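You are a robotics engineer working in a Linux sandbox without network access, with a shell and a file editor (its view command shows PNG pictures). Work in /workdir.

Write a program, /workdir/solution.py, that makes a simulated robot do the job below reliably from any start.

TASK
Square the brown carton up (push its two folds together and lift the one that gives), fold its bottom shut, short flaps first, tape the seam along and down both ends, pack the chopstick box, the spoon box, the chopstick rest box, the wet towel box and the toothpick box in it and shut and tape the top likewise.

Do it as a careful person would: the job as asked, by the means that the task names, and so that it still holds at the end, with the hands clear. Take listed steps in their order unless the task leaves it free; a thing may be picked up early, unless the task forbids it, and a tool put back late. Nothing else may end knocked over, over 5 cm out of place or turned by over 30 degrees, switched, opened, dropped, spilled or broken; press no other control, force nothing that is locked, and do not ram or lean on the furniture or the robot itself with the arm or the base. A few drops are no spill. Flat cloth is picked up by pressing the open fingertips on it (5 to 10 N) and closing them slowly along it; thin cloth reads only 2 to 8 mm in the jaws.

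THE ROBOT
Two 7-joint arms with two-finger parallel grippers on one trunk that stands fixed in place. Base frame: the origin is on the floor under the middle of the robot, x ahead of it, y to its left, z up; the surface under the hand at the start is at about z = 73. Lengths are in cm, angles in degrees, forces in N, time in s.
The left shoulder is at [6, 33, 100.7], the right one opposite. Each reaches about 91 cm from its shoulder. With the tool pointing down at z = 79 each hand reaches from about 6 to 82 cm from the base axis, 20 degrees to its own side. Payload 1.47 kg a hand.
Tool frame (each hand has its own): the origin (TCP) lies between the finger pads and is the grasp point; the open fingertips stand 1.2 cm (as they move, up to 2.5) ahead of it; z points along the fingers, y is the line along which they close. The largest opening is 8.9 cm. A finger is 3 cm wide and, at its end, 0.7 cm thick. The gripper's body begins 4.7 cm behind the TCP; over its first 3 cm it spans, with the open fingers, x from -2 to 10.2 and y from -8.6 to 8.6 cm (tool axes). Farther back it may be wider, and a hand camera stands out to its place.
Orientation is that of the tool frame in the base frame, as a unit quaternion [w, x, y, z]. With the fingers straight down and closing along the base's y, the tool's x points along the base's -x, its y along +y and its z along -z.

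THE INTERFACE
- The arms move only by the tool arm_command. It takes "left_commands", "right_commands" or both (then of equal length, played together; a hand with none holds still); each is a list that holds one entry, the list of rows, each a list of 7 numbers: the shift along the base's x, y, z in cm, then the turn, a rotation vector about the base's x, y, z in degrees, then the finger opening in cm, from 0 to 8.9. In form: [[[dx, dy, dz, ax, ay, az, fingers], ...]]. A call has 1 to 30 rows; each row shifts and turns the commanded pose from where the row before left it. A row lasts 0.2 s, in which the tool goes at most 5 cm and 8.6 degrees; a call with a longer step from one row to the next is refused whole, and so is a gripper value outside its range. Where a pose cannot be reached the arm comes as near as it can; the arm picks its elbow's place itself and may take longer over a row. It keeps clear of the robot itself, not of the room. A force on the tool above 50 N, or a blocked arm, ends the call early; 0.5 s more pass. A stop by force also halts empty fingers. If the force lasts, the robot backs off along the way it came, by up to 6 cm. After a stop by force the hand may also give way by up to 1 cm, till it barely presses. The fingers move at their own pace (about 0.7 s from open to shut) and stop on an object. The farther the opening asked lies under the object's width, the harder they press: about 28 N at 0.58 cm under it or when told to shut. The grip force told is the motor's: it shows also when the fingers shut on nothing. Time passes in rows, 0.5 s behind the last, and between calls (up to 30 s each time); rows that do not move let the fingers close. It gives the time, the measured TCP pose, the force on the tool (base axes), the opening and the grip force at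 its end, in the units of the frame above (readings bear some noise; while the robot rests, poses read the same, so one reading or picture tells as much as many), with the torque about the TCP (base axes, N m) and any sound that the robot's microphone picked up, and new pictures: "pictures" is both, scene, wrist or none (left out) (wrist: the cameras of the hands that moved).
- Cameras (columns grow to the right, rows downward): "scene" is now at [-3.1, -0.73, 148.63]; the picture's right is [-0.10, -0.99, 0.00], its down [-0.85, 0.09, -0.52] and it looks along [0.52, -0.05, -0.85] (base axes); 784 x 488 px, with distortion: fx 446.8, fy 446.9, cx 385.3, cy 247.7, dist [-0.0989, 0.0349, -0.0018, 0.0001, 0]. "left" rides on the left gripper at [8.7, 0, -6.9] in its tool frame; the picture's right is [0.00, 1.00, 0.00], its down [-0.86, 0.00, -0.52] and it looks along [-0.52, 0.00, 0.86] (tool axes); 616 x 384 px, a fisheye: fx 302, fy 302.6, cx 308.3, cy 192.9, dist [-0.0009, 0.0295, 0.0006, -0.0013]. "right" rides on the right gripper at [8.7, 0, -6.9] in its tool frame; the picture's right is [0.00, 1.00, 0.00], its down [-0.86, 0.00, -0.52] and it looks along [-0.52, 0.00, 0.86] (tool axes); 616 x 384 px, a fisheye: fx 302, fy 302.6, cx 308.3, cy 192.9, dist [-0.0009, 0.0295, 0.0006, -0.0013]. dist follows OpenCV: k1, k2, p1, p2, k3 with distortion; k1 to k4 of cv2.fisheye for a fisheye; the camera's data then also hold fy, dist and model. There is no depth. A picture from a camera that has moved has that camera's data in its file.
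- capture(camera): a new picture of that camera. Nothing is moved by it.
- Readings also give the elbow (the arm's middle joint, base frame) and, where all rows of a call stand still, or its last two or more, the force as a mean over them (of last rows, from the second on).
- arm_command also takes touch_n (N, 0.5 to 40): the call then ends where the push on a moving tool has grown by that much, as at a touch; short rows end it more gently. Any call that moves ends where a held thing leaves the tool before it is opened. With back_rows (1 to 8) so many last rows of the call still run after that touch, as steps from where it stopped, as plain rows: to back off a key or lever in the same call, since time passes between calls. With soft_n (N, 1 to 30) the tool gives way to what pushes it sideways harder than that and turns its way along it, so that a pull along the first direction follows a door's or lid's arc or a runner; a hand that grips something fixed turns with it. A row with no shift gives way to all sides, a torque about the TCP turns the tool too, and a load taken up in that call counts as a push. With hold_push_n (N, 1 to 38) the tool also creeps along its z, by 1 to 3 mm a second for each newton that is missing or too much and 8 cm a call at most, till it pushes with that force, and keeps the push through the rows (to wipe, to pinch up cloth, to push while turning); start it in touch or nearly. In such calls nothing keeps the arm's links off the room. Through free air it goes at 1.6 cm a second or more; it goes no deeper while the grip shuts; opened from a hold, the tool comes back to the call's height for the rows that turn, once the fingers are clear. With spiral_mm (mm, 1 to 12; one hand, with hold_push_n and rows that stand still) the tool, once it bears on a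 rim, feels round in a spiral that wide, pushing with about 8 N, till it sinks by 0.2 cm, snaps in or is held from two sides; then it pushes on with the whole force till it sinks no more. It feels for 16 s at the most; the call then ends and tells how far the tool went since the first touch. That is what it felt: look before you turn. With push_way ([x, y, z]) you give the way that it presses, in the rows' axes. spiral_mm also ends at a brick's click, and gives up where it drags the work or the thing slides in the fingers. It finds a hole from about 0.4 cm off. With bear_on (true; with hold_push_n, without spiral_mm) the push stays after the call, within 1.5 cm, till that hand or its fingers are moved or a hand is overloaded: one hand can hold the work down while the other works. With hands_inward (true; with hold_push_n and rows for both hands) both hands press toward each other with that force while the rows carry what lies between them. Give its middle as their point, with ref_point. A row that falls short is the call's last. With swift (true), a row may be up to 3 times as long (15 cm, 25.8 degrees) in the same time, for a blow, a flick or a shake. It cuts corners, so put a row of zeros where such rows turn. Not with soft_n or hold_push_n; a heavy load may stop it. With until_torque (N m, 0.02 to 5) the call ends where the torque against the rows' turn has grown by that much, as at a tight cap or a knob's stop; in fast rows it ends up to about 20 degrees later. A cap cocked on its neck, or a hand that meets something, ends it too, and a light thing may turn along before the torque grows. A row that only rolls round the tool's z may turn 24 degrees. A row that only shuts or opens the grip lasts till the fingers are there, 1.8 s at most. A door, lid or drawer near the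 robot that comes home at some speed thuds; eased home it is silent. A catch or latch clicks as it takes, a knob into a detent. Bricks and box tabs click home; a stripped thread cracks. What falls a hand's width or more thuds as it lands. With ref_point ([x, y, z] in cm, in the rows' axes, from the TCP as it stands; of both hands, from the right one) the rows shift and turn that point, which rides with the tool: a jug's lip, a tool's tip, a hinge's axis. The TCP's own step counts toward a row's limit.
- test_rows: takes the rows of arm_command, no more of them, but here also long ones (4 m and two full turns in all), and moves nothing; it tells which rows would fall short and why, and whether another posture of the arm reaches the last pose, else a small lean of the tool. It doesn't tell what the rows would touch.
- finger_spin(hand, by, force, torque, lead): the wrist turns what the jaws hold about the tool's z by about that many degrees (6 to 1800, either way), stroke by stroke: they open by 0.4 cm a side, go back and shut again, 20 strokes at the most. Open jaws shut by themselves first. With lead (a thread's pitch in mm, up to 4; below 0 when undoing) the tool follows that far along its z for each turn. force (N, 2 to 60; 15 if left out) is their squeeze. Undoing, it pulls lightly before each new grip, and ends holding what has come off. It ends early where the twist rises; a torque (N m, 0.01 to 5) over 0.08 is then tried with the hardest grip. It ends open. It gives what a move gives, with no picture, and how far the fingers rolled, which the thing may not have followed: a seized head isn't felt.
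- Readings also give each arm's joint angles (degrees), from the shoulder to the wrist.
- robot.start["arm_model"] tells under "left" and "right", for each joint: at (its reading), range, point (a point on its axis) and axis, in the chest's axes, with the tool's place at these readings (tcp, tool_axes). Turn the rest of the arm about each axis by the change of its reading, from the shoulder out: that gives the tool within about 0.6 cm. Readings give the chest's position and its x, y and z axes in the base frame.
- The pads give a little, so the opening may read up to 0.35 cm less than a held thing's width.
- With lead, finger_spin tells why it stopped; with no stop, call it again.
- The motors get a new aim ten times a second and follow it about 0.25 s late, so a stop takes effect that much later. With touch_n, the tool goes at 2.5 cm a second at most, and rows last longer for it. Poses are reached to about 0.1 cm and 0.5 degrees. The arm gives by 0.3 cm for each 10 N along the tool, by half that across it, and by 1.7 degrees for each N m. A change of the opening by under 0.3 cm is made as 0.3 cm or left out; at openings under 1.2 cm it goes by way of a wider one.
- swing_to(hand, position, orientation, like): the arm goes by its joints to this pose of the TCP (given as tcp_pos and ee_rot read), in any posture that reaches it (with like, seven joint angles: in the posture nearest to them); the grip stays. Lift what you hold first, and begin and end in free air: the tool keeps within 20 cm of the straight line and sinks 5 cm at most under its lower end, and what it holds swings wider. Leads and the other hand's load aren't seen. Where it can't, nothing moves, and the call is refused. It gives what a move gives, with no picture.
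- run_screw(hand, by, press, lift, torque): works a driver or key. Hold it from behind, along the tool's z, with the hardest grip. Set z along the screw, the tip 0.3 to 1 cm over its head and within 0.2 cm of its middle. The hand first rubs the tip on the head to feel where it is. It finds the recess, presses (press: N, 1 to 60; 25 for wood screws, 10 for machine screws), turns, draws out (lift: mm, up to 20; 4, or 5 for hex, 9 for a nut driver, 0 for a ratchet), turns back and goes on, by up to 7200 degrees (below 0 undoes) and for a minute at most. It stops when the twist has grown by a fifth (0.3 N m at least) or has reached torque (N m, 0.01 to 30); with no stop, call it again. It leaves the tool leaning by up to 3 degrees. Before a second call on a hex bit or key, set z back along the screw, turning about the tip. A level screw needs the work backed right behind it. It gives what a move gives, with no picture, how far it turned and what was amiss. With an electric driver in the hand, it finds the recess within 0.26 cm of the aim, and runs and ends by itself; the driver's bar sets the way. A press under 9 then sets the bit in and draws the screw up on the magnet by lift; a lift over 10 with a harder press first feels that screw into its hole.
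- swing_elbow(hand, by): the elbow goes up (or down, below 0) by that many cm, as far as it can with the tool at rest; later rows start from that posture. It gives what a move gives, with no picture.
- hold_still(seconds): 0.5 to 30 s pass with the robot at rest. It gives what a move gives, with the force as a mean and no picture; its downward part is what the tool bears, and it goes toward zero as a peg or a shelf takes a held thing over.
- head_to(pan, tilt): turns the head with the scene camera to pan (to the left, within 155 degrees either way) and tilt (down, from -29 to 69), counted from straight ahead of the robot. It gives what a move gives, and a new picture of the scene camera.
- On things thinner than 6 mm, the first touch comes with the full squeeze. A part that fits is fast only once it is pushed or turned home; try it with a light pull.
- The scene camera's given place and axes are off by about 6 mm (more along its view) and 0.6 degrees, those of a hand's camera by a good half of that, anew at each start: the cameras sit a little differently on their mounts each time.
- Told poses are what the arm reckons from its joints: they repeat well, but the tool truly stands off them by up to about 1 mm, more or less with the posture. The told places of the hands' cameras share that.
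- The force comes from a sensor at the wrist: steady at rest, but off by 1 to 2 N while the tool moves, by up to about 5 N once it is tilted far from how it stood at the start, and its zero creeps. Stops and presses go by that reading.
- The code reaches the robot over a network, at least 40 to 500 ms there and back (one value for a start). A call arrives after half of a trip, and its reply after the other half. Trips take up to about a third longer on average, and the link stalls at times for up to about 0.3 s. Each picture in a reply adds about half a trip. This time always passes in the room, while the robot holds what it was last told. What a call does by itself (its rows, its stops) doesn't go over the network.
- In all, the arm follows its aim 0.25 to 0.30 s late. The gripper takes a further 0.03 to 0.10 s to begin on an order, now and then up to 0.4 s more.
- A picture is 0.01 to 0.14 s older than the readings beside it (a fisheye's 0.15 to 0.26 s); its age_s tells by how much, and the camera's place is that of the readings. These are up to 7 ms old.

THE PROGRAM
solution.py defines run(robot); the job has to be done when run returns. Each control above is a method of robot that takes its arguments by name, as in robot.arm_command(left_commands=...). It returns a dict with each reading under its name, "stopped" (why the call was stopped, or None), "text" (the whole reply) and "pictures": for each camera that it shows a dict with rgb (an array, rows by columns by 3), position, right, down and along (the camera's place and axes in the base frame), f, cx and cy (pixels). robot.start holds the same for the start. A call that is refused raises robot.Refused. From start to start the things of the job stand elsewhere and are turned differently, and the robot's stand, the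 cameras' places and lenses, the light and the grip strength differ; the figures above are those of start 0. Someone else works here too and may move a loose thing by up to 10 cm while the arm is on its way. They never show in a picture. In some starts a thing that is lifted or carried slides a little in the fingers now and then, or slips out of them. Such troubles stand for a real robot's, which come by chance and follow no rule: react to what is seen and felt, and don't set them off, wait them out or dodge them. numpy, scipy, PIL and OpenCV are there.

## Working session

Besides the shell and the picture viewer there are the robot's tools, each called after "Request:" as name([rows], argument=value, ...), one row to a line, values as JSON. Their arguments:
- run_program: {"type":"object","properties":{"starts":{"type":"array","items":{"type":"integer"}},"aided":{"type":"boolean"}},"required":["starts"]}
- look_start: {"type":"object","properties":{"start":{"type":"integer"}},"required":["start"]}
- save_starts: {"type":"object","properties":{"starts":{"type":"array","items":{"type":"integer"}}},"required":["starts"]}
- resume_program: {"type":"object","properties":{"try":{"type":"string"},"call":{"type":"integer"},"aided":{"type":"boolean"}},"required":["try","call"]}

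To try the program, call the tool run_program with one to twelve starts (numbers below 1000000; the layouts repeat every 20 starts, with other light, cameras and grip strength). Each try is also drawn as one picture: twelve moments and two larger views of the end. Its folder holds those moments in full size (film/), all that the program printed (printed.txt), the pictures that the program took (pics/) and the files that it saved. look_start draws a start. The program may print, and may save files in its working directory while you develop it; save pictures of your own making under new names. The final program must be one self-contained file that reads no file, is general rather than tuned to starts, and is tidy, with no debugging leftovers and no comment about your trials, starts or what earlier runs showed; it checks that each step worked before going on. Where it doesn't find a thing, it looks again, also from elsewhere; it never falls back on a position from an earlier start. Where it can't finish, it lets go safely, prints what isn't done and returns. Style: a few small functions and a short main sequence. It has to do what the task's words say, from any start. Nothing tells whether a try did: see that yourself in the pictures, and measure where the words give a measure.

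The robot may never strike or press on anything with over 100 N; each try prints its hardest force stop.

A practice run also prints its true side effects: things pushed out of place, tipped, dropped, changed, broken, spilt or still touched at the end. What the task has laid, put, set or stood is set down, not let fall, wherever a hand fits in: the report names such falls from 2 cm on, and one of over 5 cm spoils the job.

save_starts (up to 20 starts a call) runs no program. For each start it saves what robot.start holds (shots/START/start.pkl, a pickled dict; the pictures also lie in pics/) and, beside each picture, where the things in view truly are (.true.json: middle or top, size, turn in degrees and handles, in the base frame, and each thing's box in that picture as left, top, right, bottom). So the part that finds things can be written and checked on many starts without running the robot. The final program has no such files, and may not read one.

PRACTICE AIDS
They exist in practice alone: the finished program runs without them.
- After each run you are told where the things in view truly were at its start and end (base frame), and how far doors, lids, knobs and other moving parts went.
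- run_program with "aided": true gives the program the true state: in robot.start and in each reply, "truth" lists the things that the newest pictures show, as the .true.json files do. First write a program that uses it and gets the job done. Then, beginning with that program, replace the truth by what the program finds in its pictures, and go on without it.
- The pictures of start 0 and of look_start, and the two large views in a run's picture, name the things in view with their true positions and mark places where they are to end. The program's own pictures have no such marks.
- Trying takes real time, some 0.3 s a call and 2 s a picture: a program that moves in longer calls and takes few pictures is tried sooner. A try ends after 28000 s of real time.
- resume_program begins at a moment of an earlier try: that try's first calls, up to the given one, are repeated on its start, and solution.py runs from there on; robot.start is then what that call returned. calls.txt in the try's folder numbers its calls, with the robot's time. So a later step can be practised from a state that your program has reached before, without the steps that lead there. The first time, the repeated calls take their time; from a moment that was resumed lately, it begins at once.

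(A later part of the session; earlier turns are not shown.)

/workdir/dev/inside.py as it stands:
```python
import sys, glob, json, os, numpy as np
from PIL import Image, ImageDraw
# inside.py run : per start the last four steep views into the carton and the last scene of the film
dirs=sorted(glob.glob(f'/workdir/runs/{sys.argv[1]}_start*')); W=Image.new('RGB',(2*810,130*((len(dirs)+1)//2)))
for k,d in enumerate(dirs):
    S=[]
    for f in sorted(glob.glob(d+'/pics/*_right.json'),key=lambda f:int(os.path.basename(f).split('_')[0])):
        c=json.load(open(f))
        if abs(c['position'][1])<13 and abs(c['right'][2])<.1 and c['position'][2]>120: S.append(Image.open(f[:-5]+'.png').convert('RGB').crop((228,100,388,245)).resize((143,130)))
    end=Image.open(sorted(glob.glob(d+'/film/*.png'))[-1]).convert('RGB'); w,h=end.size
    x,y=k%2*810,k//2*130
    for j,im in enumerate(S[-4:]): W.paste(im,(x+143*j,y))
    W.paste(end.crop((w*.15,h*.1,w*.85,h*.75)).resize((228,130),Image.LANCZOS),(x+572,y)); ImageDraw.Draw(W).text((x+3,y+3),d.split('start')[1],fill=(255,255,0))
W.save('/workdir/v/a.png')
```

Request:
run_program(starts=[167,168,170,172,173,174,175,176,186,198,199,201])

```text
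start 167: the program ran to its end; ended at 1135 s after 537 calls; force stops 0; side effects: none; picture: runs/065_start167/film.png
truly, at the start (base frame, cm): chopstick box middle [41.0, -51.3, 75.3], turned -162.0 degrees; brown carton inside top [40.3, 4.0, 82.6], turned -89.0 degrees; spoon box middle [30.0, 33.5, 75.6], turned 100.0 degrees; chopstick rest box middle [41.2, 26.5, 75.3], turned -92.0 degrees; wet towel box middle [52.2, 27.4, 75.6], turned -111.0 degrees; toothpick box middle [63.3, 28.4, 75.3], turned 174.0 degrees; brown carton back top flap middle [54.3, -12.9, 75.0], turned to 0.0 degrees (shut 90.0, open 0.0); brown carton back wall middle [44.9, -13.0, 75.0], turned to 178.0 degrees (shut 90.0, open 0.0); teal prep board middle [45.3, -5.5, 73.4], turned -89.0 degrees; brown carton front top flap middle [54.1, 4.1, 74.0], turned to 0.0 degrees (shut 90.0, open 0.0); brown carton left top flap middle [53.7, 7.6, 74.7], turned to 0.0 degrees (shut 90.0, open 0.0); brown carton left wall middle [44.7, 7.5, 74.7], turned to 2.0 degrees (shut 90.0, open 0.0); brown carton back bottom flap middle [35.5, -13.1, 75.0], turned to 0.0 degrees (shut 90.0, open 0.0); brown carton left bottom flap middle [35.7, 7.4, 74.7], turned to 0.0 degrees (shut 90.0, open 0.0); brown carton front bottom flap middle [35.4, 3.9, 74.0], turned to 0.0 degrees (shut 90.0, open 0.0); red tape gun middle [45.4, -35.0, 76.7], turned 1.0 degrees
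truly, at the end (base frame, cm): brown carton middle [61.9, -0.2, 79.0], turned -90.0 degrees; brown carton right top flap middle [53.1, -8.0, 83.7], turned to 90.0 degrees (shut 90.0, open 0.0); brown carton left top flap middle [53.2, 7.7, 83.7], turned to 90.0 degrees (shut 90.0, open 0.0); brown carton back top flap middle [48.8, -0.1, 84.1], turned to 90.3 degrees (shut 90.0, open 0.0)
truly, parts that move: brown carton back top flap turns from 90 (shut) to 0 (open) degrees: 0 at the start, -1.4 to 90.3 on the way, 90.3 at the end; brown carton back wall turns from 90 (shut) to 0 (open) degrees: 178 at the start, 45 to 178 on the way, 90.1 at the end; brown carton front top flap turns from 90 (shut) to 0 (open) degrees: 0 at the start, -2.3 to 90.3 on the way, 90.2 at the end; brown carton left top flap turns from 90 (shut) to 0 (open) degrees: 0 at the start, 0 to 96.8 on the way, 90 at the end; brown carton left wall turns from 90 (shut) to 0 (open) degrees: 2 at the start, 2 to 135 on the way, 89.9 at the end; brown carton back bottom flap turns from 90 (shut) to 0 (open) degrees: 0 at the start, 0 to 90.3 on the way, 90 at the end; brown carton left bottom flap turns from 90 (shut) to 0 (open) degrees: 0 at the start, 0 to 97 on the way, 89.7 at the end; brown carton front bottom flap turns from 90 (shut) to 0 (open) degrees: 0 at the start, -1.6 to 90.3 on the way, 90 at the end
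The carton is packed and taped.

start 168: the program ran to its end; ended at 1110 s after 524 calls; force stops 0; side effects: none; picture: runs/065_start168/film.png
truly, at the start (base frame, cm): brown carton middle [37.9, 12.5, 74.0], turned -90.0 degrees; chopstick box middle [38.5, -39.0, 75.3], turned 0.0 degrees; brown carton inside top [33.4, 12.5, 82.6], turned -90.0 degrees; spoon box middle [26.5, 35.5, 75.6], turned -88.0 degrees; chopstick rest box middle [34.5, 35.0, 75.3], turned -93.0 degrees; wet towel box middle [42.5, 35.5, 75.6], turned -89.0 degrees; toothpick box middle [53.8, 29.0, 75.4], turned 80.0 degrees; brown carton back top flap middle [47.3, -4.5, 75.0], turned to 0.0 degrees (shut 90.0, open 0.0); brown carton back wall middle [37.9, -4.5, 75.0], turned to 178.0 degrees (shut 90.0, open 0.0); teal prep board middle [38.4, 3.0, 73.4], turned -90.0 degrees; brown carton front top flap middle [47.3, 12.5, 74.0], turned to 0.0 degrees (shut 90.0, open 0.0); brown carton left top flap middle [46.9, 16.0, 74.7], turned to 0.0 degrees (shut 90.0, open 0.0); brown carton back bottom flap middle [28.5, -4.5, 75.0], turned to 0.0 degrees (shut 90.0, open 0.0); brown carton left wall middle [37.9, 16.0, 74.7], turned to 2.0 degrees (shut 90.0, open 0.0); carton leaflet middle [73.4, 6.6, 86.3], turned -83.0 degrees; brown carton front bottom flap middle [28.5, 12.5, 74.0], turned to 0.0 degrees (shut 90.0, open 0.0)
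truly, at the end (base frame, cm): brown carton middle [56.4, 0.0, 79.0], turned -90.0 degrees; brown carton left top flap middle [47.7, 7.9, 83.7], turned to 90.0 degrees (shut 90.0, open 0.0); brown carton right top flap middle [47.7, -7.9, 83.7], turned to 90.0 degrees (shut 90.0, open 0.0); brown carton back top flap middle [43.3, 0.0, 84.1], turned to 90.3 degrees (shut 90.0, open 0.0); red tape gun middle [38.6, -26.2, 76.7], turned 1.0 degrees; brown carton left wall middle [47.7, 12.2, 79.0], turned to 89.9 degrees (shut 90.0, open 0.0); brown carton right wall middle [47.7, -12.2, 79.0], turned to 89.9 degrees (shut 90.0, open 0.0)
truly, parts that move: brown carton back top flap turns from 90 (shut) to 0 (open) degrees: 0 at the start, -1.5 to 90.3 on the way, 90.3 at the end; brown carton back wall turns from 90 (shut) to 0 (open) degrees: 178 at the start, 45 to 178 on the way, 90.1 at the end; brown carton front top flap turns from 90 (shut) to 0 (open) degrees: 0 at the start, -1.6 to 90.3 on the way, 90.2 at the end; brown carton left top flap turns from 90 (shut) to 0 (open) degrees: 0 at the start, 0 to 98.6 on the way, 90 at the end; brown carton back bottom flap turns from 90 (shut) to 0 (open) degrees: 0 at the start, 0 to 90.3 on the way, 90 at the end; brown carton left wall turns from 90 (shut) to 0 (open) degrees: 2 at the start, 2 to 135 on the way, 89.9 at the end; brown carton front bottom flap turns from 90 (shut) to 0 (open) degrees: 0 at the start, -1.5 to 90.3 on the way, 90 at the end; brown carton right wall turns from 90 (shut) to 0 (open) degrees: 2 at the start, 2 to 93.7 on the way, 89.9 at the end
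The carton is packed and taped.

start 170: the program ran to its end; ended at 1110 s after 545 calls; force stops 0; side effects: none; picture: runs/065_start170/film.png
truly, at the start (base frame, cm): brown carton middle [44.3, 5.6, 74.0], turned -91.0 degrees; chopstick box middle [40.9, -50.4, 75.2], turned -6.0 degrees; brown carton inside top [39.9, 5.6, 82.6], turned -91.0 degrees; spoon box middle [30.3, 33.4, 75.6], turned 89.0 degrees; chopstick rest box middle [39.3, 31.6, 75.3], turned -91.0 degrees; wet towel box middle [48.9, 32.6, 75.6], turned -92.0 degrees; toothpick box middle [59.2, 33.8, 75.4], turned -118.0 degrees; brown carton back wall middle [44.1, -11.4, 75.0], turned to 178.0 degrees (shut 90.0, open 0.0); teal prep board middle [44.7, -4.0, 73.4], turned -91.0 degrees; brown carton back top flap middle [53.4, -11.6, 75.0], turned to 0.0 degrees (shut 90.0, open 0.0); brown carton back bottom flap middle [34.7, -11.3, 75.0], turned to 0.0 degrees (shut 90.0, open 0.0); brown carton front top flap middle [53.7, 5.4, 74.0], turned to 0.0 degrees (shut 90.0, open 0.0); brown carton left wall middle [44.4, 9.1, 74.7], turned to 2.0 degrees (shut 90.0, open 0.0); brown carton left top flap middle [53.4, 8.9, 74.7], turned to 0.0 degrees (shut 90.0, open 0.0); brown carton front bottom flap middle [34.9, 5.7, 74.0], turned to 0.0 degrees (shut 90.0, open 0.0); brown carton left bottom flap middle [35.4, 9.2, 74.7], turned to 0.0 degrees (shut 90.0, open 0.0)
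truly, at the end (base frame, cm): brown carton middle [60.9, -0.1, 79.0], turned -92.0 degrees; brown carton right top flap middle [52.0, -7.7, 83.7], turned to 90.0 degrees (shut 90.0, open 0.0); brown carton left top flap middle [52.4, 8.0, 83.7], turned to 90.0 degrees (shut 90.0, open 0.0); brown carton back top flap middle [47.8, 0.3, 84.1], turned to 90.3 degrees (shut 90.0, open 0.0)
truly, parts that move: brown carton back wall turns from 90 (shut) to 0 (open) degrees: 178 at the start, 45 to 178 on the way, 90.1 at the end; brown carton back top flap turns from 90 (shut) to 0 (open) degrees: 0 at the start, -1.4 to 90.3 on the way, 90.3 at the end; brown carton back bottom flap turns from 90 (shut) to 0 (open) degrees: 0 at the start, 0 to 90.3 on the way, 90 at the end; brown carton front top flap turns from 90 (shut) to 0 (open) degrees: 0 at the start, -2.2 to 90.3 on the way, 90.2 at the end; brown carton left wall turns from 90 (shut) to 0 (open) degrees: 2 at the start, 2 to 135 on the way, 89.9 at the end; brown carton left top flap turns from 90 (shut) to 0 (open) degrees: 0 at the start, 0 to 97.5 on the way, 90 at the end; brown carton front bottom flap turns from 90 (shut) to 0 (open) degrees: 0 at the start, -1.5 to 90.3 on the way, 90 at the end; brown carton left bottom flap turns from 90 (shut) to 0 (open) degrees: 0 at the start, 0 to 98.1 on the way, 89.7 at the end
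The carton is packed and taped.

start 172: the program ran to its end; ended at 1083 s after 540 calls; force stops 0; side effects: none; picture: runs/065_start172/film.png
truly, at the start (base frame, cm): brown carton middle [44.9, 9.0, 74.0], turned -89.0 degrees; chopstick box middle [48.5, -42.9, 75.3], turned 1.0 degrees; brown carton inside top [40.4, 8.9, 82.6], turned -89.0 degrees; spoon box middle [33.3, 31.8, 75.6], turned -87.0 degrees; chopstick rest box middle [40.9, 34.6, 75.3], turned -83.0 degrees; wet towel box middle [49.3, 32.0, 75.6], turned -88.0 degrees; toothpick box middle [61.7, 34.6, 75.4], turned 172.0 degrees; brown carton back wall middle [45.1, -8.0, 75.0], turned to 178.0 degrees (shut 90.0, open 0.0); teal prep board middle [45.5, -0.5, 73.4], turned -89.0 degrees; brown carton back top flap middle [54.5, -7.9, 75.0], turned to 0.0 degrees (shut 90.0, open 0.0); brown carton back bottom flap middle [35.7, -8.1, 75.0], turned to 0.0 degrees (shut 90.0, open 0.0); brown carton left wall middle [44.8, 12.5, 74.7], turned to 2.0 degrees (shut 90.0, open 0.0); brown carton front top flap middle [54.3, 9.1, 74.0], turned to 0.0 degrees (shut 90.0, open 0.0); brown carton front bottom flap middle [35.5, 8.9, 74.0], turned to 0.0 degrees (shut 90.0, open 0.0); brown carton left top flap middle [53.8, 12.6, 74.7], turned to 0.0 degrees (shut 90.0, open 0.0); brown carton left bottom flap middle [35.9, 12.4, 74.7], turned to 0.0 degrees (shut 90.0, open 0.0)
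truly, at the end (base frame, cm): brown carton middle [61.8, -0.2, 79.0], turned -90.0 degrees; brown carton right top flap middle [53.1, -8.0, 83.7], turned to 90.0 degrees (shut 90.0, open 0.0); brown carton left top flap middle [53.2, 7.7, 83.7], turned to 90.0 degrees (shut 90.0, open 0.0); brown carton back top flap middle [48.8, -0.1, 84.1], turned to 90.3 degrees (shut 90.0, open 0.0)
truly, parts that move: brown carton back wall turns from 90 (shut) to 0 (open) degrees: 178 at the start, 45 to 178 on the way, 90.2 at the end; brown carton back top flap turns from 90 (shut) to 0 (open) degrees: 0 at the start, -1.5 to 90.3 on the way, 90.3 at the end; brown carton back bottom flap turns from 90 (shut) to 0 (open) degrees: 0 at the start, 0 to 90.3 on the way, 90 at the end; brown carton left wall turns from 90 (shut) to 0 (open) degrees: 2 at the start, 2 to 135 on the way, 89.8 at the end; brown carton front top flap turns from 90 (shut) to 0 (open) degrees: 0 at the start, -2 to 90.3 on the way, 90.2 at the end; brown carton front bottom flap turns from 90 (shut) to 0 (open) degrees: 0 at the start, -1.5 to 90.3 on the way, 90 at the end; brown carton left top flap turns from 90 (shut) to 0 (open) degrees: 0 at the start, 0 to 98.3 on the way, 90 at the end; brown carton left bottom flap turns from 90 (shut) to 0 (open) degrees: 0 at the start, 0 to 97.5 on the way, 89.7 at the end
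The carton is packed and taped.

start 173: the program ran to its end; ended at 1513 s after 746 calls; force stops 1, the hardest at 54 N; side effects: none; picture: runs/065_start173/film.png
truly, at the start (base frame, cm): brown carton middle [44.8, -2.4, 74.0], turned -91.0 degrees; chopstick box middle [38.2, -56.0, 75.3], turned -15.0 degrees; brown carton inside top [40.3, -2.3, 82.6], turned -91.0 degrees; spoon box middle [33.7, 20.8, 75.6], turned -89.0 degrees; chopstick rest box middle [42.5, 16.8, 75.3], turned 97.0 degrees; wet towel box middle [49.7, 20.6, 75.6], turned -90.0 degrees; toothpick box middle [58.8, 13.8, 75.4], turned 36.0 degrees; brown carton back wall middle [44.6, -19.3, 75.0], turned to 178.0 degrees (shut 90.0, open 0.0); brown carton back bottom flap middle [35.2, -19.2, 75.0], turned to 0.0 degrees (shut 90.0, open 0.0); teal prep board middle [45.2, -11.9, 73.4], turned -91.0 degrees; brown carton back top flap middle [53.9, -19.5, 75.0], turned to 0.0 degrees (shut 90.0, open 0.0); brown carton front bottom flap middle [35.4, -2.2, 74.0], turned to 0.0 degrees (shut 90.0, open 0.0); brown carton left wall middle [44.8, 1.2, 74.7], turned to 2.0 degrees (shut 90.0, open 0.0); brown carton front top flap middle [54.1, -2.5, 74.0], turned to 0.0 degrees (shut 90.0, open 0.0); brown carton left bottom flap middle [35.8, 1.3, 74.7], turned to 0.0 degrees (shut 90.0, open 0.0); brown carton left top flap middle [53.8, 1.0, 74.7], turned to 0.0 degrees (shut 90.0, open 0.0)
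truly, at the end (base frame, cm): brown carton middle [60.7, -9.2, 79.0], turned -95.0 degrees; brown carton right top flap middle [51.4, -16.2, 83.7], turned to 90.0 degrees (shut 90.0, open 0.0); brown carton back top flap middle [47.7, -8.0, 84.1], turned to 90.3 degrees (shut 90.0, open 0.0); brown carton front top flap middle [56.4, -8.8, 84.1], turned to 90.2 degrees (shut 90.0, open 0.0); brown carton right wall middle [51.0, -20.5, 79.0], turned to 89.9 degrees (shut 90.0, open 0.0); brown carton back wall middle [43.4, -7.6, 79.0], turned to 90.1 degrees (shut 90.0, open 0.0)
truly, parts that move: brown carton back wall turns from 90 (shut) to 0 (open) degrees: 178 at the start, 45 to 178 on the way, 90.1 at the end; brown carton back bottom flap turns from 90 (shut) to 0 (open) degrees: 0 at the start, 0 to 90.3 on the way, 90 at the end; brown carton back top flap turns from 90 (shut) to 0 (open) degrees: 0 at the start, -1.6 to 90.3 on the way, 90.3 at the end; brown carton front bottom flap turns from 90 (shut) to 0 (open) degrees: 0 at the start, -1.6 to 90.3 on the way, 90 at the end; brown carton left wall turns from 90 (shut) to 0 (open) degrees: 2 at the start, 2 to 135 on the way, 89.9 at the end; brown carton front top flap turns from 90 (shut) to 0 (open) degrees: 0 at the start, -0.6 to 90.3 on the way, 90.2 at the end; brown carton left bottom flap turns from 90 (shut) to 0 (open) degrees: 0 at the start, 0 to 97.9 on the way, 89.7 at the end; brown carton left top flap turns from 90 (shut) to 0 (open) degrees: 0 at the start, 0 to 98.4 on the way, 90 at the end
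pack: stopped in row 1 (left hand): the held thing left the tool; the commanded pose is now the measured one
pack: stopped in row 16 (left hand): the held thing left the tool; the commanded pose is now the measured one
pack: something was in the way of the toothpick box
pack: stopped in row 9 (left hand): the force on the tool passed its limit at 54 N (the readings are from after the stop); the commanded pose is now the measured one
seal: the tape gun has slid in the jaws
The carton is packed and taped.

start 174: the program ran to its end; ended at 1077 s after 537 calls; force stops 0; side effects: none; picture: runs/065_start174/film.png
truly, at the start (base frame, cm): brown carton middle [48.9, 21.1, 74.0], turned -89.0 degrees; chopstick box middle [59.1, -34.8, 75.2], turned 176.0 degrees; brown carton inside top [44.4, 21.0, 82.6], turned -89.0 degrees; spoon box middle [37.1, 43.8, 75.6], turned -87.0 degrees; chopstick rest box middle [45.1, 43.5, 75.3], turned -92.0 degrees; wet towel box middle [53.1, 44.2, 75.6], turned -88.0 degrees; toothpick box middle [61.9, 37.0, 75.4], turned -17.0 degrees; brown carton back bottom flap middle [39.9, 3.9, 75.0], turned to 0.0 degrees (shut 90.0, open 0.0); brown carton back wall middle [49.3, 4.1, 75.0], turned to 178.0 degrees (shut 90.0, open 0.0); teal prep board middle [49.6, 11.6, 73.4], turned -89.0 degrees; brown carton front bottom flap middle [39.5, 20.8, 74.0], turned to 0.0 degrees (shut 90.0, open 0.0); brown carton back top flap middle [58.6, 4.3, 75.0], turned to 0.0 degrees (shut 90.0, open 0.0); brown carton left bottom flap middle [39.8, 24.4, 74.7], turned to 0.0 degrees (shut 90.0, open 0.0); red tape gun middle [50.1, -17.9, 76.7], turned 1.0 degrees; brown carton left wall middle [48.8, 24.6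, 74.7], turned to 2.0 degrees (shut 90.0, open 0.0); brown carton front top flap middle [58.3, 21.3, 74.0], turned to 0.0 degrees (shut 90.0, open 0.0)
truly, at the end (base frame, cm): brown carton middle [62.2, 5.9, 79.0], turned -85.0 degrees; brown carton left top flap middle [52.9, 12.9, 83.7], turned to 90.0 degrees (shut 90.0, open 0.0); brown carton back top flap middle [49.2, 4.7, 84.1], turned to 90.3 degrees (shut 90.0, open 0.0); brown carton left wall middle [52.5, 17.2, 79.0], turned to 89.9 degrees (shut 90.0, open 0.0)
truly, parts that move: brown carton back bottom flap turns from 90 (shut) to 0 (open) degrees: 0 at the start, 0 to 90.3 on the way, 90 at the end; brown carton back wall turns from 90 (shut) to 0 (open) degrees: 178 at the start, 45 to 178 on the way, 90.1 at the end; brown carton front bottom flap turns from 90 (shut) to 0 (open) degrees: 0 at the start, -1.4 to 90.3 on the way, 90 at the end; brown carton back top flap turns from 90 (shut) to 0 (open) degrees: 0 at the start, -1.5 to 90.3 on the way, 90.3 at the end; brown carton left bottom flap turns from 90 (shut) to 0 (open) degrees: 0 at the start, 0 to 98.4 on the way, 89.7 at the end; brown carton left wall turns from 90 (shut) to 0 (open) degrees: 2 at the start, 2 to 135 on the way, 89.9 at the end; brown carton front top flap turns from 90 (shut) to 0 (open) degrees: 0 at the start, -2.5 to 90.3 on the way, 90.2 at the end; brown carton right wall turns from 90 (shut) to 0 (open) degrees: 2 at the start, 2 to 93.7 on the way, 89.9 at the end
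The carton is packed and taped.

start 175: the program ran to its end; ended at 1205 s after 616 calls; force stops 0; side effects: none; picture: runs/065_start175/film.png
truly, at the start (base frame, cm): brown carton middle [49.1, 14.1, 74.0], turned -90.0 degrees; chopstick box middle [49.2, -37.4, 75.3], turned 0.0 degrees; brown carton inside top [44.6, 14.1, 82.6], turned -90.0 degrees; spoon box middle [35.2, 39.2, 75.6], turned 92.0 degrees; chopstick rest box middle [46.0, 36.6, 75.3], turned -93.0 degrees; wet towel box middle [56.1, 44.5, 75.6], turned -47.0 degrees; toothpick box middle [62.2, 30.8, 75.4], turned -127.0 degrees; brown carton back wall middle [49.0, -2.9, 75.0], turned to 178.0 degrees (shut 90.0, open 0.0); brown carton back bottom flap middle [39.6, -2.9, 75.0], turned to 0.0 degrees (shut 90.0, open 0.0); teal prep board middle [49.5, 4.6, 73.4], turned -90.0 degrees; brown carton back top flap middle [58.4, -3.0, 75.0], turned to 0.0 degrees (shut 90.0, open 0.0); brown carton front bottom flap middle [39.7, 14.1, 74.0], turned to 0.0 degrees (shut 90.0, open 0.0); brown carton left wall middle [49.1, 17.6, 74.7], turned to 2.0 degrees (shut 90.0, open 0.0); brown carton left bottom flap middle [40.1, 17.6, 74.7], turned to 0.0 degrees (shut 90.0, open 0.0); brown carton front top flap middle [58.5, 14.0, 74.0], turned to 0.0 degrees (shut 90.0, open 0.0); brown carton left top flap middle [58.1, 17.5, 74.7], turned to 0.0 degrees (shut 90.0, open 0.0)
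truly, at the end (base frame, cm): brown carton middle [62.4, 5.0, 79.0], turned -86.0 degrees; brown carton left top flap middle [53.1, 12.3, 83.7], turned to 90.0 degrees (shut 90.0, open 0.0); brown carton back top flap middle [49.3, 4.1, 84.1], turned to 90.3 degrees (shut 90.0, open 0.0); brown carton left wall middle [52.8, 16.6, 79.0], turned to 89.9 degrees (shut 90.0, open 0.0); brown carton right top flap middle [54.3, -3.4, 83.7], turned to 90.0 degrees (shut 90.0, open 0.0)
truly, parts that move: brown carton back wall turns from 90 (shut) to 0 (open) degrees: 178 at the start, 45 to 178 on the way, 90.1 at the end; brown carton back bottom flap turns from 90 (shut) to 0 (open) degrees: 0 at the start, 0 to 90.3 on the way, 90 at the end; brown carton back top flap turns from 90 (shut) to 0 (open) degrees: 0 at the start, -1.5 to 90.3 on the way, 90.3 at the end; brown carton front bottom flap turns from 90 (shut) to 0 (open) degrees: 0 at the start, -1.5 to 90.3 on the way, 90 at the end; brown carton left wall turns from 90 (shut) to 0 (open) degrees: 2 at the start, 2 to 135 on the way, 89.9 at the end; brown carton left bottom flap turns from 90 (shut) to 0 (open) degrees: 0 at the start, 0 to 97.2 on the way, 89.7 at the end; brown carton front top flap turns from 90 (shut) to 0 (open) degrees: 0 at the start, -1.6 to 90.3 on the way, 90.2 at the end; brown carton left top flap turns from 90 (shut) to 0 (open) degrees: 0 at the start, 0 to 97.2 on the way, 90 at the end
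pack: stopped in row 8 (left hand): the held thing left the tool; the commanded pose is now the measured one
pack: stopped in row 6 (left hand): the held thing left the tool; the commanded pose is now the measured one
The carton is packed and taped.

start 176: the program ran to its end; ended at 1196 s after 558 calls; force stops 0; side effects: none; picture: runs/065_start176/film.png
truly, at the start (base frame, cm): brown carton middle [39.1, 9.1, 74.0], turned -91.0 degrees; chopstick box middle [38.6, -46.8, 75.3], turned -146.0 degrees; brown carton inside top [34.7, 9.1, 82.6], turned -91.0 degrees; spoon box middle [24.6, 30.8, 75.6], turned -95.0 degrees; chopstick rest box middle [37.1, 34.7, 75.3], turned -121.0 degrees; wet towel box middle [54.6, 39.4, 75.6], turned 77.0 degrees; toothpick box middle [52.8, 23.6, 75.4], turned -4.0 degrees; brown carton back wall middle [39.0, -7.9, 75.0], turned to 178.0 degrees (shut 90.0, open 0.0); brown carton back bottom flap middle [29.6, -7.8, 75.0], turned to 0.0 degrees (shut 90.0, open 0.0); brown carton back top flap middle [48.4, -8.0, 75.0], turned to 0.0 degrees (shut 90.0, open 0.0); teal prep board middle [39.5, -0.4, 73.4], turned -91.0 degrees; brown carton left wall middle [39.2, 12.6, 74.7], turned to 2.0 degrees (shut 90.0, open 0.0); brown carton front bottom flap middle [29.8, 9.2, 74.0], turned to 0.0 degrees (shut 90.0, open 0.0); brown carton front top flap middle [48.5, 9.0, 74.0], turned to 0.0 degrees (shut 90.0, open 0.0); brown carton left top flap middle [48.2, 12.5, 74.7], turned to 0.0 degrees (shut 90.0, open 0.0); brown carton left bottom flap middle [30.2, 12.7, 74.7], turned to 0.0 degrees (shut 90.0, open 0.0)
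truly, at the end (base frame, cm): brown carton middle [56.7, -0.2, 79.0], turned -91.0 degrees; brown carton right top flap middle [47.9, -8.0, 83.7], turned to 90.0 degrees (shut 90.0, open 0.0); brown carton left top flap middle [48.1, 7.7, 83.7], turned to 90.0 degrees (shut 90.0, open 0.0); brown carton back top flap middle [43.7, -0.1, 84.1], turned to 90.3 degrees (shut 90.0, open 0.0); brown carton right wall middle [47.9, -12.3, 79.0], turned to 89.9 degrees (shut 90.0, open 0.0); brown carton left wall middle [48.1, 12.1, 79.0], turned to 89.9 degrees (shut 90.0, open 0.0); red tape gun middle [40.2, -29.8, 76.7], turned 1.0 degrees
truly, parts that move: brown carton back wall turns from 90 (shut) to 0 (open) degrees: 178 at the start, 45 to 178 on the way, 90.1 at the end; brown carton back bottom flap turns from 90 (shut) to 0 (open) degrees: 0 at the start, 0 to 90.3 on the way, 90 at the end; brown carton back top flap turns from 90 (shut) to 0 (open) degrees: 0 at the start, -1.8 to 90.3 on the way, 90.3 at the end; brown carton left wall turns from 90 (shut) to 0 (open) degrees: 2 at the start, 2 to 135 on the way, 89.9 at the end; brown carton front bottom flap turns from 90 (shut) to 0 (open) degrees: 0 at the start, -1.3 to 90.3 on the way, 90 at the end; brown carton front top flap turns from 90 (shut) to 0 (open) degrees: 0 at the start, -2.3 to 90.3 on the way, 90.1 at the end; brown carton left top flap turns from 90 (shut) to 0 (open) degrees: 0 at the start, 0 to 96.4 on the way, 90 at the end; brown carton left bottom flap turns from 90 (shut) to 0 (open) degrees: 0 at the start, 0 to 97.8 on the way, 89.7 at the end
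pack: stopped in row 7 (left hand): the held thing left the tool; the commanded pose is now the measured one
The carton is packed and taped.

start 186: the program ran to its end; ended at 1074 s after 539 calls; force stops 0; side effects: none; picture: runs/065_start186/film.png
truly, at the start (base frame, cm): chopstick box middle [58.1, -32.1, 75.3], turned 169.0 degrees; brown carton inside top [44.9, 21.0, 82.6], turned -90.0 degrees; spoon box middle [34.9, 48.2, 75.6], turned 82.0 degrees; chopstick rest box middle [46.6, 51.3, 75.3], turned -176.0 degrees; wet towel box middle [66.3, 50.3, 75.6], turned 169.0 degrees; toothpick box middle [64.2, 39.1, 75.4], turned -149.0 degrees; brown carton back bottom flap middle [39.9, 4.1, 75.0], turned to 0.0 degrees (shut 90.0, open 0.0); brown carton back wall middle [49.3, 4.0, 75.0], turned to 178.0 degrees (shut 90.0, open 0.0); teal prep board middle [49.8, 11.5, 73.4], turned -90.0 degrees; brown carton front bottom flap middle [40.0, 21.1, 74.0], turned to 0.0 degrees (shut 90.0, open 0.0); brown carton back top flap middle [58.7, 4.0, 75.0], turned to 0.0 degrees (shut 90.0, open 0.0); brown carton left bottom flap middle [40.4, 24.6, 74.7], turned to 0.0 degrees (shut 90.0, open 0.0); red tape gun middle [49.5, -18.0, 76.7], turned 0.0 degrees; brown carton left wall middle [49.4, 24.5, 74.7], turned to 2.0 degrees (shut 90.0, open 0.0); brown carton front top flap middle [58.8, 21.0, 74.0], turned to 0.0 degrees (shut 90.0, open 0.0); brown carton left top flap middle [58.4, 24.5, 74.7], turned to 0.0 degrees (shut 90.0, open 0.0)
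truly, at the end (base frame, cm): brown carton middle [62.3, 5.8, 79.0], turned -85.0 degrees; brown carton left top flap middle [52.9, 12.8, 83.7], turned to 90.0 degrees (shut 90.0, open 0.0); brown carton back top flap middle [49.3, 4.5, 84.1], turned to 90.3 degrees (shut 90.0, open 0.0); brown carton left wall middle [52.5, 17.1, 79.0], turned to 89.8 degrees (shut 90.0, open 0.0)
truly, parts that move: brown carton back bottom flap turns from 90 (shut) to 0 (open) degrees: 0 at the start, 0 to 90.3 on the way, 90 at the end; brown carton back wall turns from 90 (shut) to 0 (open) degrees: 178 at the start, 45 to 178 on the way, 90.2 at the end; brown carton front bottom flap turns from 90 (shut) to 0 (open) degrees: 0 at the start, -0.9 to 90.3 on the way, 90 at the end; brown carton back top flap turns from 90 (shut) to 0 (open) degrees: 0 at the start, -1.4 to 90.3 on the way, 90.3 at the end; brown carton left bottom flap turns from 90 (shut) to 0 (open) degrees: 0 at the start, 0 to 96.6 on the way, 89.7 at the end; brown carton left wall turns from 90 (shut) to 0 (open) degrees: 2 at the start, 2 to 135 on the way, 89.8 at the end; brown carton front top flap turns from 90 (shut) to 0 (open) degrees: 0 at the start, -2.9 to 90.3 on the way, 90.2 at the end; brown carton left top flap turns from 90 (shut) to 0 (open) degrees: 0 at the start, 0 to 97.4 on the way, 90 at the end
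The carton is packed and taped.

start 198: the program ran to its end; ended at 1242 s after 604 calls; force stops 0; side effects: none; picture: runs/065_start198/film.png
truly, at the start (base frame, cm): brown carton middle [64.4, 13.6, 74.0], turned -90.0 degrees; chopstick box middle [70.1, -42.5, 75.2], turned 5.0 degrees; brown carton inside top [59.9, 13.7, 82.6], turned -90.0 degrees; spoon box middle [53.3, 36.7, 75.6], turned -88.0 degrees; chopstick rest box middle [61.3, 36.2, 75.3], turned -93.0 degrees; wet towel box middle [69.3, 36.6, 75.6], turned -89.0 degrees; toothpick box middle [77.3, 38.9, 75.4], turned 167.0 degrees; brown carton back bottom flap middle [54.9, -3.3, 75.0], turned to 0.0 degrees (shut 90.0, open 0.0); brown carton right bottom flap middle [55.2, -6.8, 74.3], turned to -0.0 degrees (shut 90.0, open 0.0); brown carton back wall middle [64.3, -3.3, 75.0], turned to 178.0 degrees (shut 90.0, open 0.0); brown carton front bottom flap middle [55.0, 13.7, 74.0], turned to 0.0 degrees (shut 90.0, open 0.0); brown carton left bottom flap middle [55.4, 17.2, 74.7], turned to 0.0 degrees (shut 90.0, open 0.0); teal prep board middle [64.8, 4.1, 73.4], turned -90.0 degrees; red tape gun middle [64.4, -25.3, 76.7], turned 0.0 degrees
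truly, at the end (base frame, cm): brown carton middle [66.5, -0.1, 79.0], turned -91.0 degrees; brown carton right top flap middle [57.7, -7.9, 83.7], turned to 90.0 degrees (shut 90.0, open 0.0); brown carton left top flap middle [57.8, 7.8, 83.7], turned to 90.0 degrees (shut 90.0, open 0.0)
truly, parts that move: brown carton back bottom flap turns from 90 (shut) to 0 (open) degrees: 0 at the start, -3 to 90.3 on the way, 90 at the end; brown carton right bottom flap turns from 90 (shut) to 0 (open) degrees: -0 at the start, -0 to 98.2 on the way, 89.7 at the end; brown carton back wall turns from 90 (shut) to 0 (open) degrees: 178 at the start, 45 to 178 on the way, 90.1 at the end; brown carton front bottom flap turns from 90 (shut) to 0 (open) degrees: 0 at the start, -4 to 90.3 on the way, 90 at the end; brown carton left bottom flap turns from 90 (shut) to 0 (open) degrees: 0 at the start, 0 to 95.6 on the way, 89.7 at the end; brown carton back top flap turns from 90 (shut) to 0 (open) degrees: 0 at the start, -1.5 to 90.3 on the way, 90.3 at the end; brown carton right wall turns from 90 (shut) to 0 (open) degrees: 2 at the start, 2 to 93.6 on the way, 89.9 at the end; brown carton right top flap turns from 90 (shut) to 0 (open) degrees: -0 at the start, -0 to 97.1 on the way, 90 at the end
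pack: stopped in row 4 (left hand): the held thing left the tool; the commanded pose is now the measured one
The carton is packed and taped.

start 199: the program ran to its end; ended at 1118 s after 553 calls; force stops 0; side effects: none; picture: runs/065_start199/film.png
truly, at the start (base frame, cm): brown carton middle [40.1, -3.6, 74.0], turned -90.0 degrees; chopstick box middle [50.4, -51.6, 75.3], turned -10.0 degrees; brown carton inside top [35.6, -3.6, 82.6], turned -90.0 degrees; spoon box middle [28.7, 21.8, 75.6], turned -88.0 degrees; chopstick rest box middle [36.7, 21.3, 75.3], turned -93.0 degrees; wet towel box middle [44.7, 21.8, 75.6], turned -89.0 degrees; toothpick box middle [57.4, 15.8, 75.4], turned -79.0 degrees; brown carton back wall middle [40.0, -20.6, 75.0], turned to 178.0 degrees (shut 90.0, open 0.0); brown carton back top flap middle [49.4, -20.6, 75.0], turned to 0.0 degrees (shut 90.0, open 0.0); brown carton back bottom flap middle [30.6, -20.5, 75.0], turned to 0.0 degrees (shut 90.0, open 0.0); teal prep board middle [40.4, -10.7, 73.4], turned -90.0 degrees; brown carton left top flap middle [49.1, -0.1, 74.7], turned to 0.0 degrees (shut 90.0, open 0.0); brown carton left wall middle [40.1, -0.1, 74.7], turned to 2.0 degrees (shut 90.0, open 0.0); brown carton front top flap middle [49.4, -3.7, 74.0], turned to 0.0 degrees (shut 90.0, open 0.0); red tape gun middle [40.1, -40.2, 76.7], turned 0.0 degrees; brown carton front bottom flap middle [30.7, -3.6, 74.0], turned to 0.0 degrees (shut 90.0, open 0.0)
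truly, at the end (base frame, cm): brown carton middle [56.8, -8.3, 79.0], turned -98.0 degrees; brown carton right top flap middle [47.2, -14.9, 83.7], turned to 90.0 degrees (shut 90.0, open 0.0); brown carton back top flap middle [43.9, -6.5, 84.1], turned to 90.3 degrees (shut 90.0, open 0.0); brown carton front top flap middle [52.6, -7.7, 84.1], turned to 90.2 degrees (shut 90.0, open 0.0); brown carton right wall middle [46.6, -19.2, 79.0], turned to 89.8 degrees (shut 90.0, open 0.0); brown carton back wall middle [39.6, -6.0, 79.0], turned to 90.2 degrees (shut 90.0, open 0.0); brown carton left top flap middle [49.3, 0.7, 83.7], turned to 90.0 degrees (shut 90.0, open 0.0)
truly, parts that move: brown carton back wall turns from 90 (shut) to 0 (open) degrees: 178 at the start, 45 to 178 on the way, 90.2 at the end; brown carton back top flap turns from 90 (shut) to 0 (open) degrees: 0 at the start, -1.4 to 90.3 on the way, 90.3 at the end; brown carton back bottom flap turns from 90 (shut) to 0 (open) degrees: 0 at the start, 0 to 90.3 on the way, 90 at the end; brown carton left top flap turns from 90 (shut) to 0 (open) degrees: 0 at the start, 0 to 97.4 on the way, 90 at the end; brown carton left wall turns from 90 (shut) to 0 (open) degrees: 2 at the start, 2 to 135 on the way, 89.8 at the end; brown carton front top flap turns from 90 (shut) to 0 (open) degrees: 0 at the start, -2.6 to 90.3 on the way, 90.2 at the end; brown carton front bottom flap turns from 90 (shut) to 0 (open) degrees: 0 at the start, -1.2 to 90.3 on the way, 90 at the end; brown carton right wall turns from 90 (shut) to 0 (open) degrees: 2 at the start, 2 to 93.7 on the way, 89.8 at the end
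The carton is packed and taped.

start 201: the program ran to its end; ended at 1186 s after 553 calls; force stops 0; side effects: none; picture: runs/065_start201/film.png
truly, at the start (base frame, cm): brown carton middle [65.5, 10.5, 74.0], turned -90.0 degrees; chopstick box middle [70.1, -44.4, 75.3], turned 146.0 degrees; brown carton inside top [61.0, 10.6, 82.6], turned -90.0 degrees; spoon box middle [54.4, 33.6, 75.6], turned -88.0 degrees; chopstick rest box middle [62.4, 33.0, 75.3], turned -93.0 degrees; wet towel box middle [70.4, 33.5, 75.6], turned -89.0 degrees; toothpick box middle [78.6, 37.1, 75.4], turned -168.0 degrees; brown carton back bottom flap middle [56.0, -6.4, 75.0], turned to 0.0 degrees (shut 90.0, open 0.0); brown carton right bottom flap middle [56.3, -9.9, 74.3], turned to -0.0 degrees (shut 90.0, open 0.0); brown carton back wall middle [65.3, -6.5, 75.0], turned to 178.0 degrees (shut 90.0, open 0.0); brown carton front bottom flap middle [56.1, 10.6, 74.0], turned to 0.0 degrees (shut 90.0, open 0.0); brown carton left bottom flap middle [56.5, 14.1, 74.7], turned to 0.0 degrees (shut 90.0, open 0.0); teal prep board middle [65.9, 1.0, 73.4], turned -90.0 degrees; brown carton left wall middle [65.5, 14.0, 74.7], turned to 2.0 degrees (shut 90.0, open 0.0); brown carton back top flap middle [74.7, -6.6, 75.0], turned to 0.0 degrees (shut 90.0, open 0.0); red tape gun middle [65.5, -28.5, 76.7], turned 0.0 degrees
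truly, at the end (base frame, cm): brown carton middle [68.4, -0.1, 79.0], turned -91.0 degrees
truly, parts that move: brown carton back bottom flap turns from 90 (shut) to 0 (open) degrees: 0 at the start, 0 to 90.3 on the way, 90 at the end; brown carton right bottom flap turns from 90 (shut) to 0 (open) degrees: -0 at the start, -0 to 98.3 on the way, 89.7 at the end; brown carton back wall turns from 90 (shut) to 0 (open) degrees: 178 at the start, 45 to 178 on the way, 90.2 at the end; brown carton front bottom flap turns from 90 (shut) to 0 (open) degrees: 0 at the start, -1.5 to 90.3 on the way, 90 at the end; brown carton left bottom flap turns from 90 (shut) to 0 (open) degrees: 0 at the start, 0 to 95.8 on the way, 89.7 at the end; brown carton left wall turns from 90 (shut) to 0 (open) degrees: 2 at the start, 2 to 135 on the way, 89.8 at the end; brown carton back top flap turns from 90 (shut) to 0 (open) degrees: 0 at the start, -1.5 to 90.3 on the way, 90.3 at the end; brown carton right wall turns from 90 (shut) to 0 (open) degrees: 2 at the start, 2 to 94.1 on the way, 89.8 at the end
The carton is packed and taped.
```

```bash
cd /workdir; python3 dev/ends.py 065; cp v/a.png v/ends.png; python3 dev/inside.py 065; cp v/a.png v/b.png; ls runs/065_start173/pics | grep png | awk -F_ '$1>380' | tr '\n' ' '
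```

```text
384_scene.png 388_right.png 393_right.png 395_scene.png 399_left.png 404_left.png 406_scene.png 414_scene.png 418_right.png 423_right.png 425_scene.png 429_left.png 434_left.png 436_scene.png 439_left.png 441_scene.png 453_scene.png 457_right.png 462_right.png 464_scene.png 468_left.png 471_left.png 473_scene.png 481_scene.png 485_right.png 490_right.png 492_scene.png 496_left.png 501_left.png 504_left.png 506_scene.png 529_scene.png 533_right.png 538_right.png 543_right.png 545_scene.png 549_left.png 554_left.png 557_scene.png 561_right.png 566_right.png 571_right.png 573_scene.png 577_left.png 582_right.png 587_left.png 589_scene.png 603_scene.png 607_right.png 610_right.png 615_scene.png 641_scene.png 642_scene.png 646_right.png 657_scene.png 661_right.png 666_right.png 668_scene.png 674_right.png 680_right.png 689_scene.png 690_scene.png 694_right.png 703_scene.png 707_right.png 712_right.png 714_scene.png 720_right.png 726_right.png 770_scene.png 771_scene.png 775_right.png 781_left.png 783_right.png 
```

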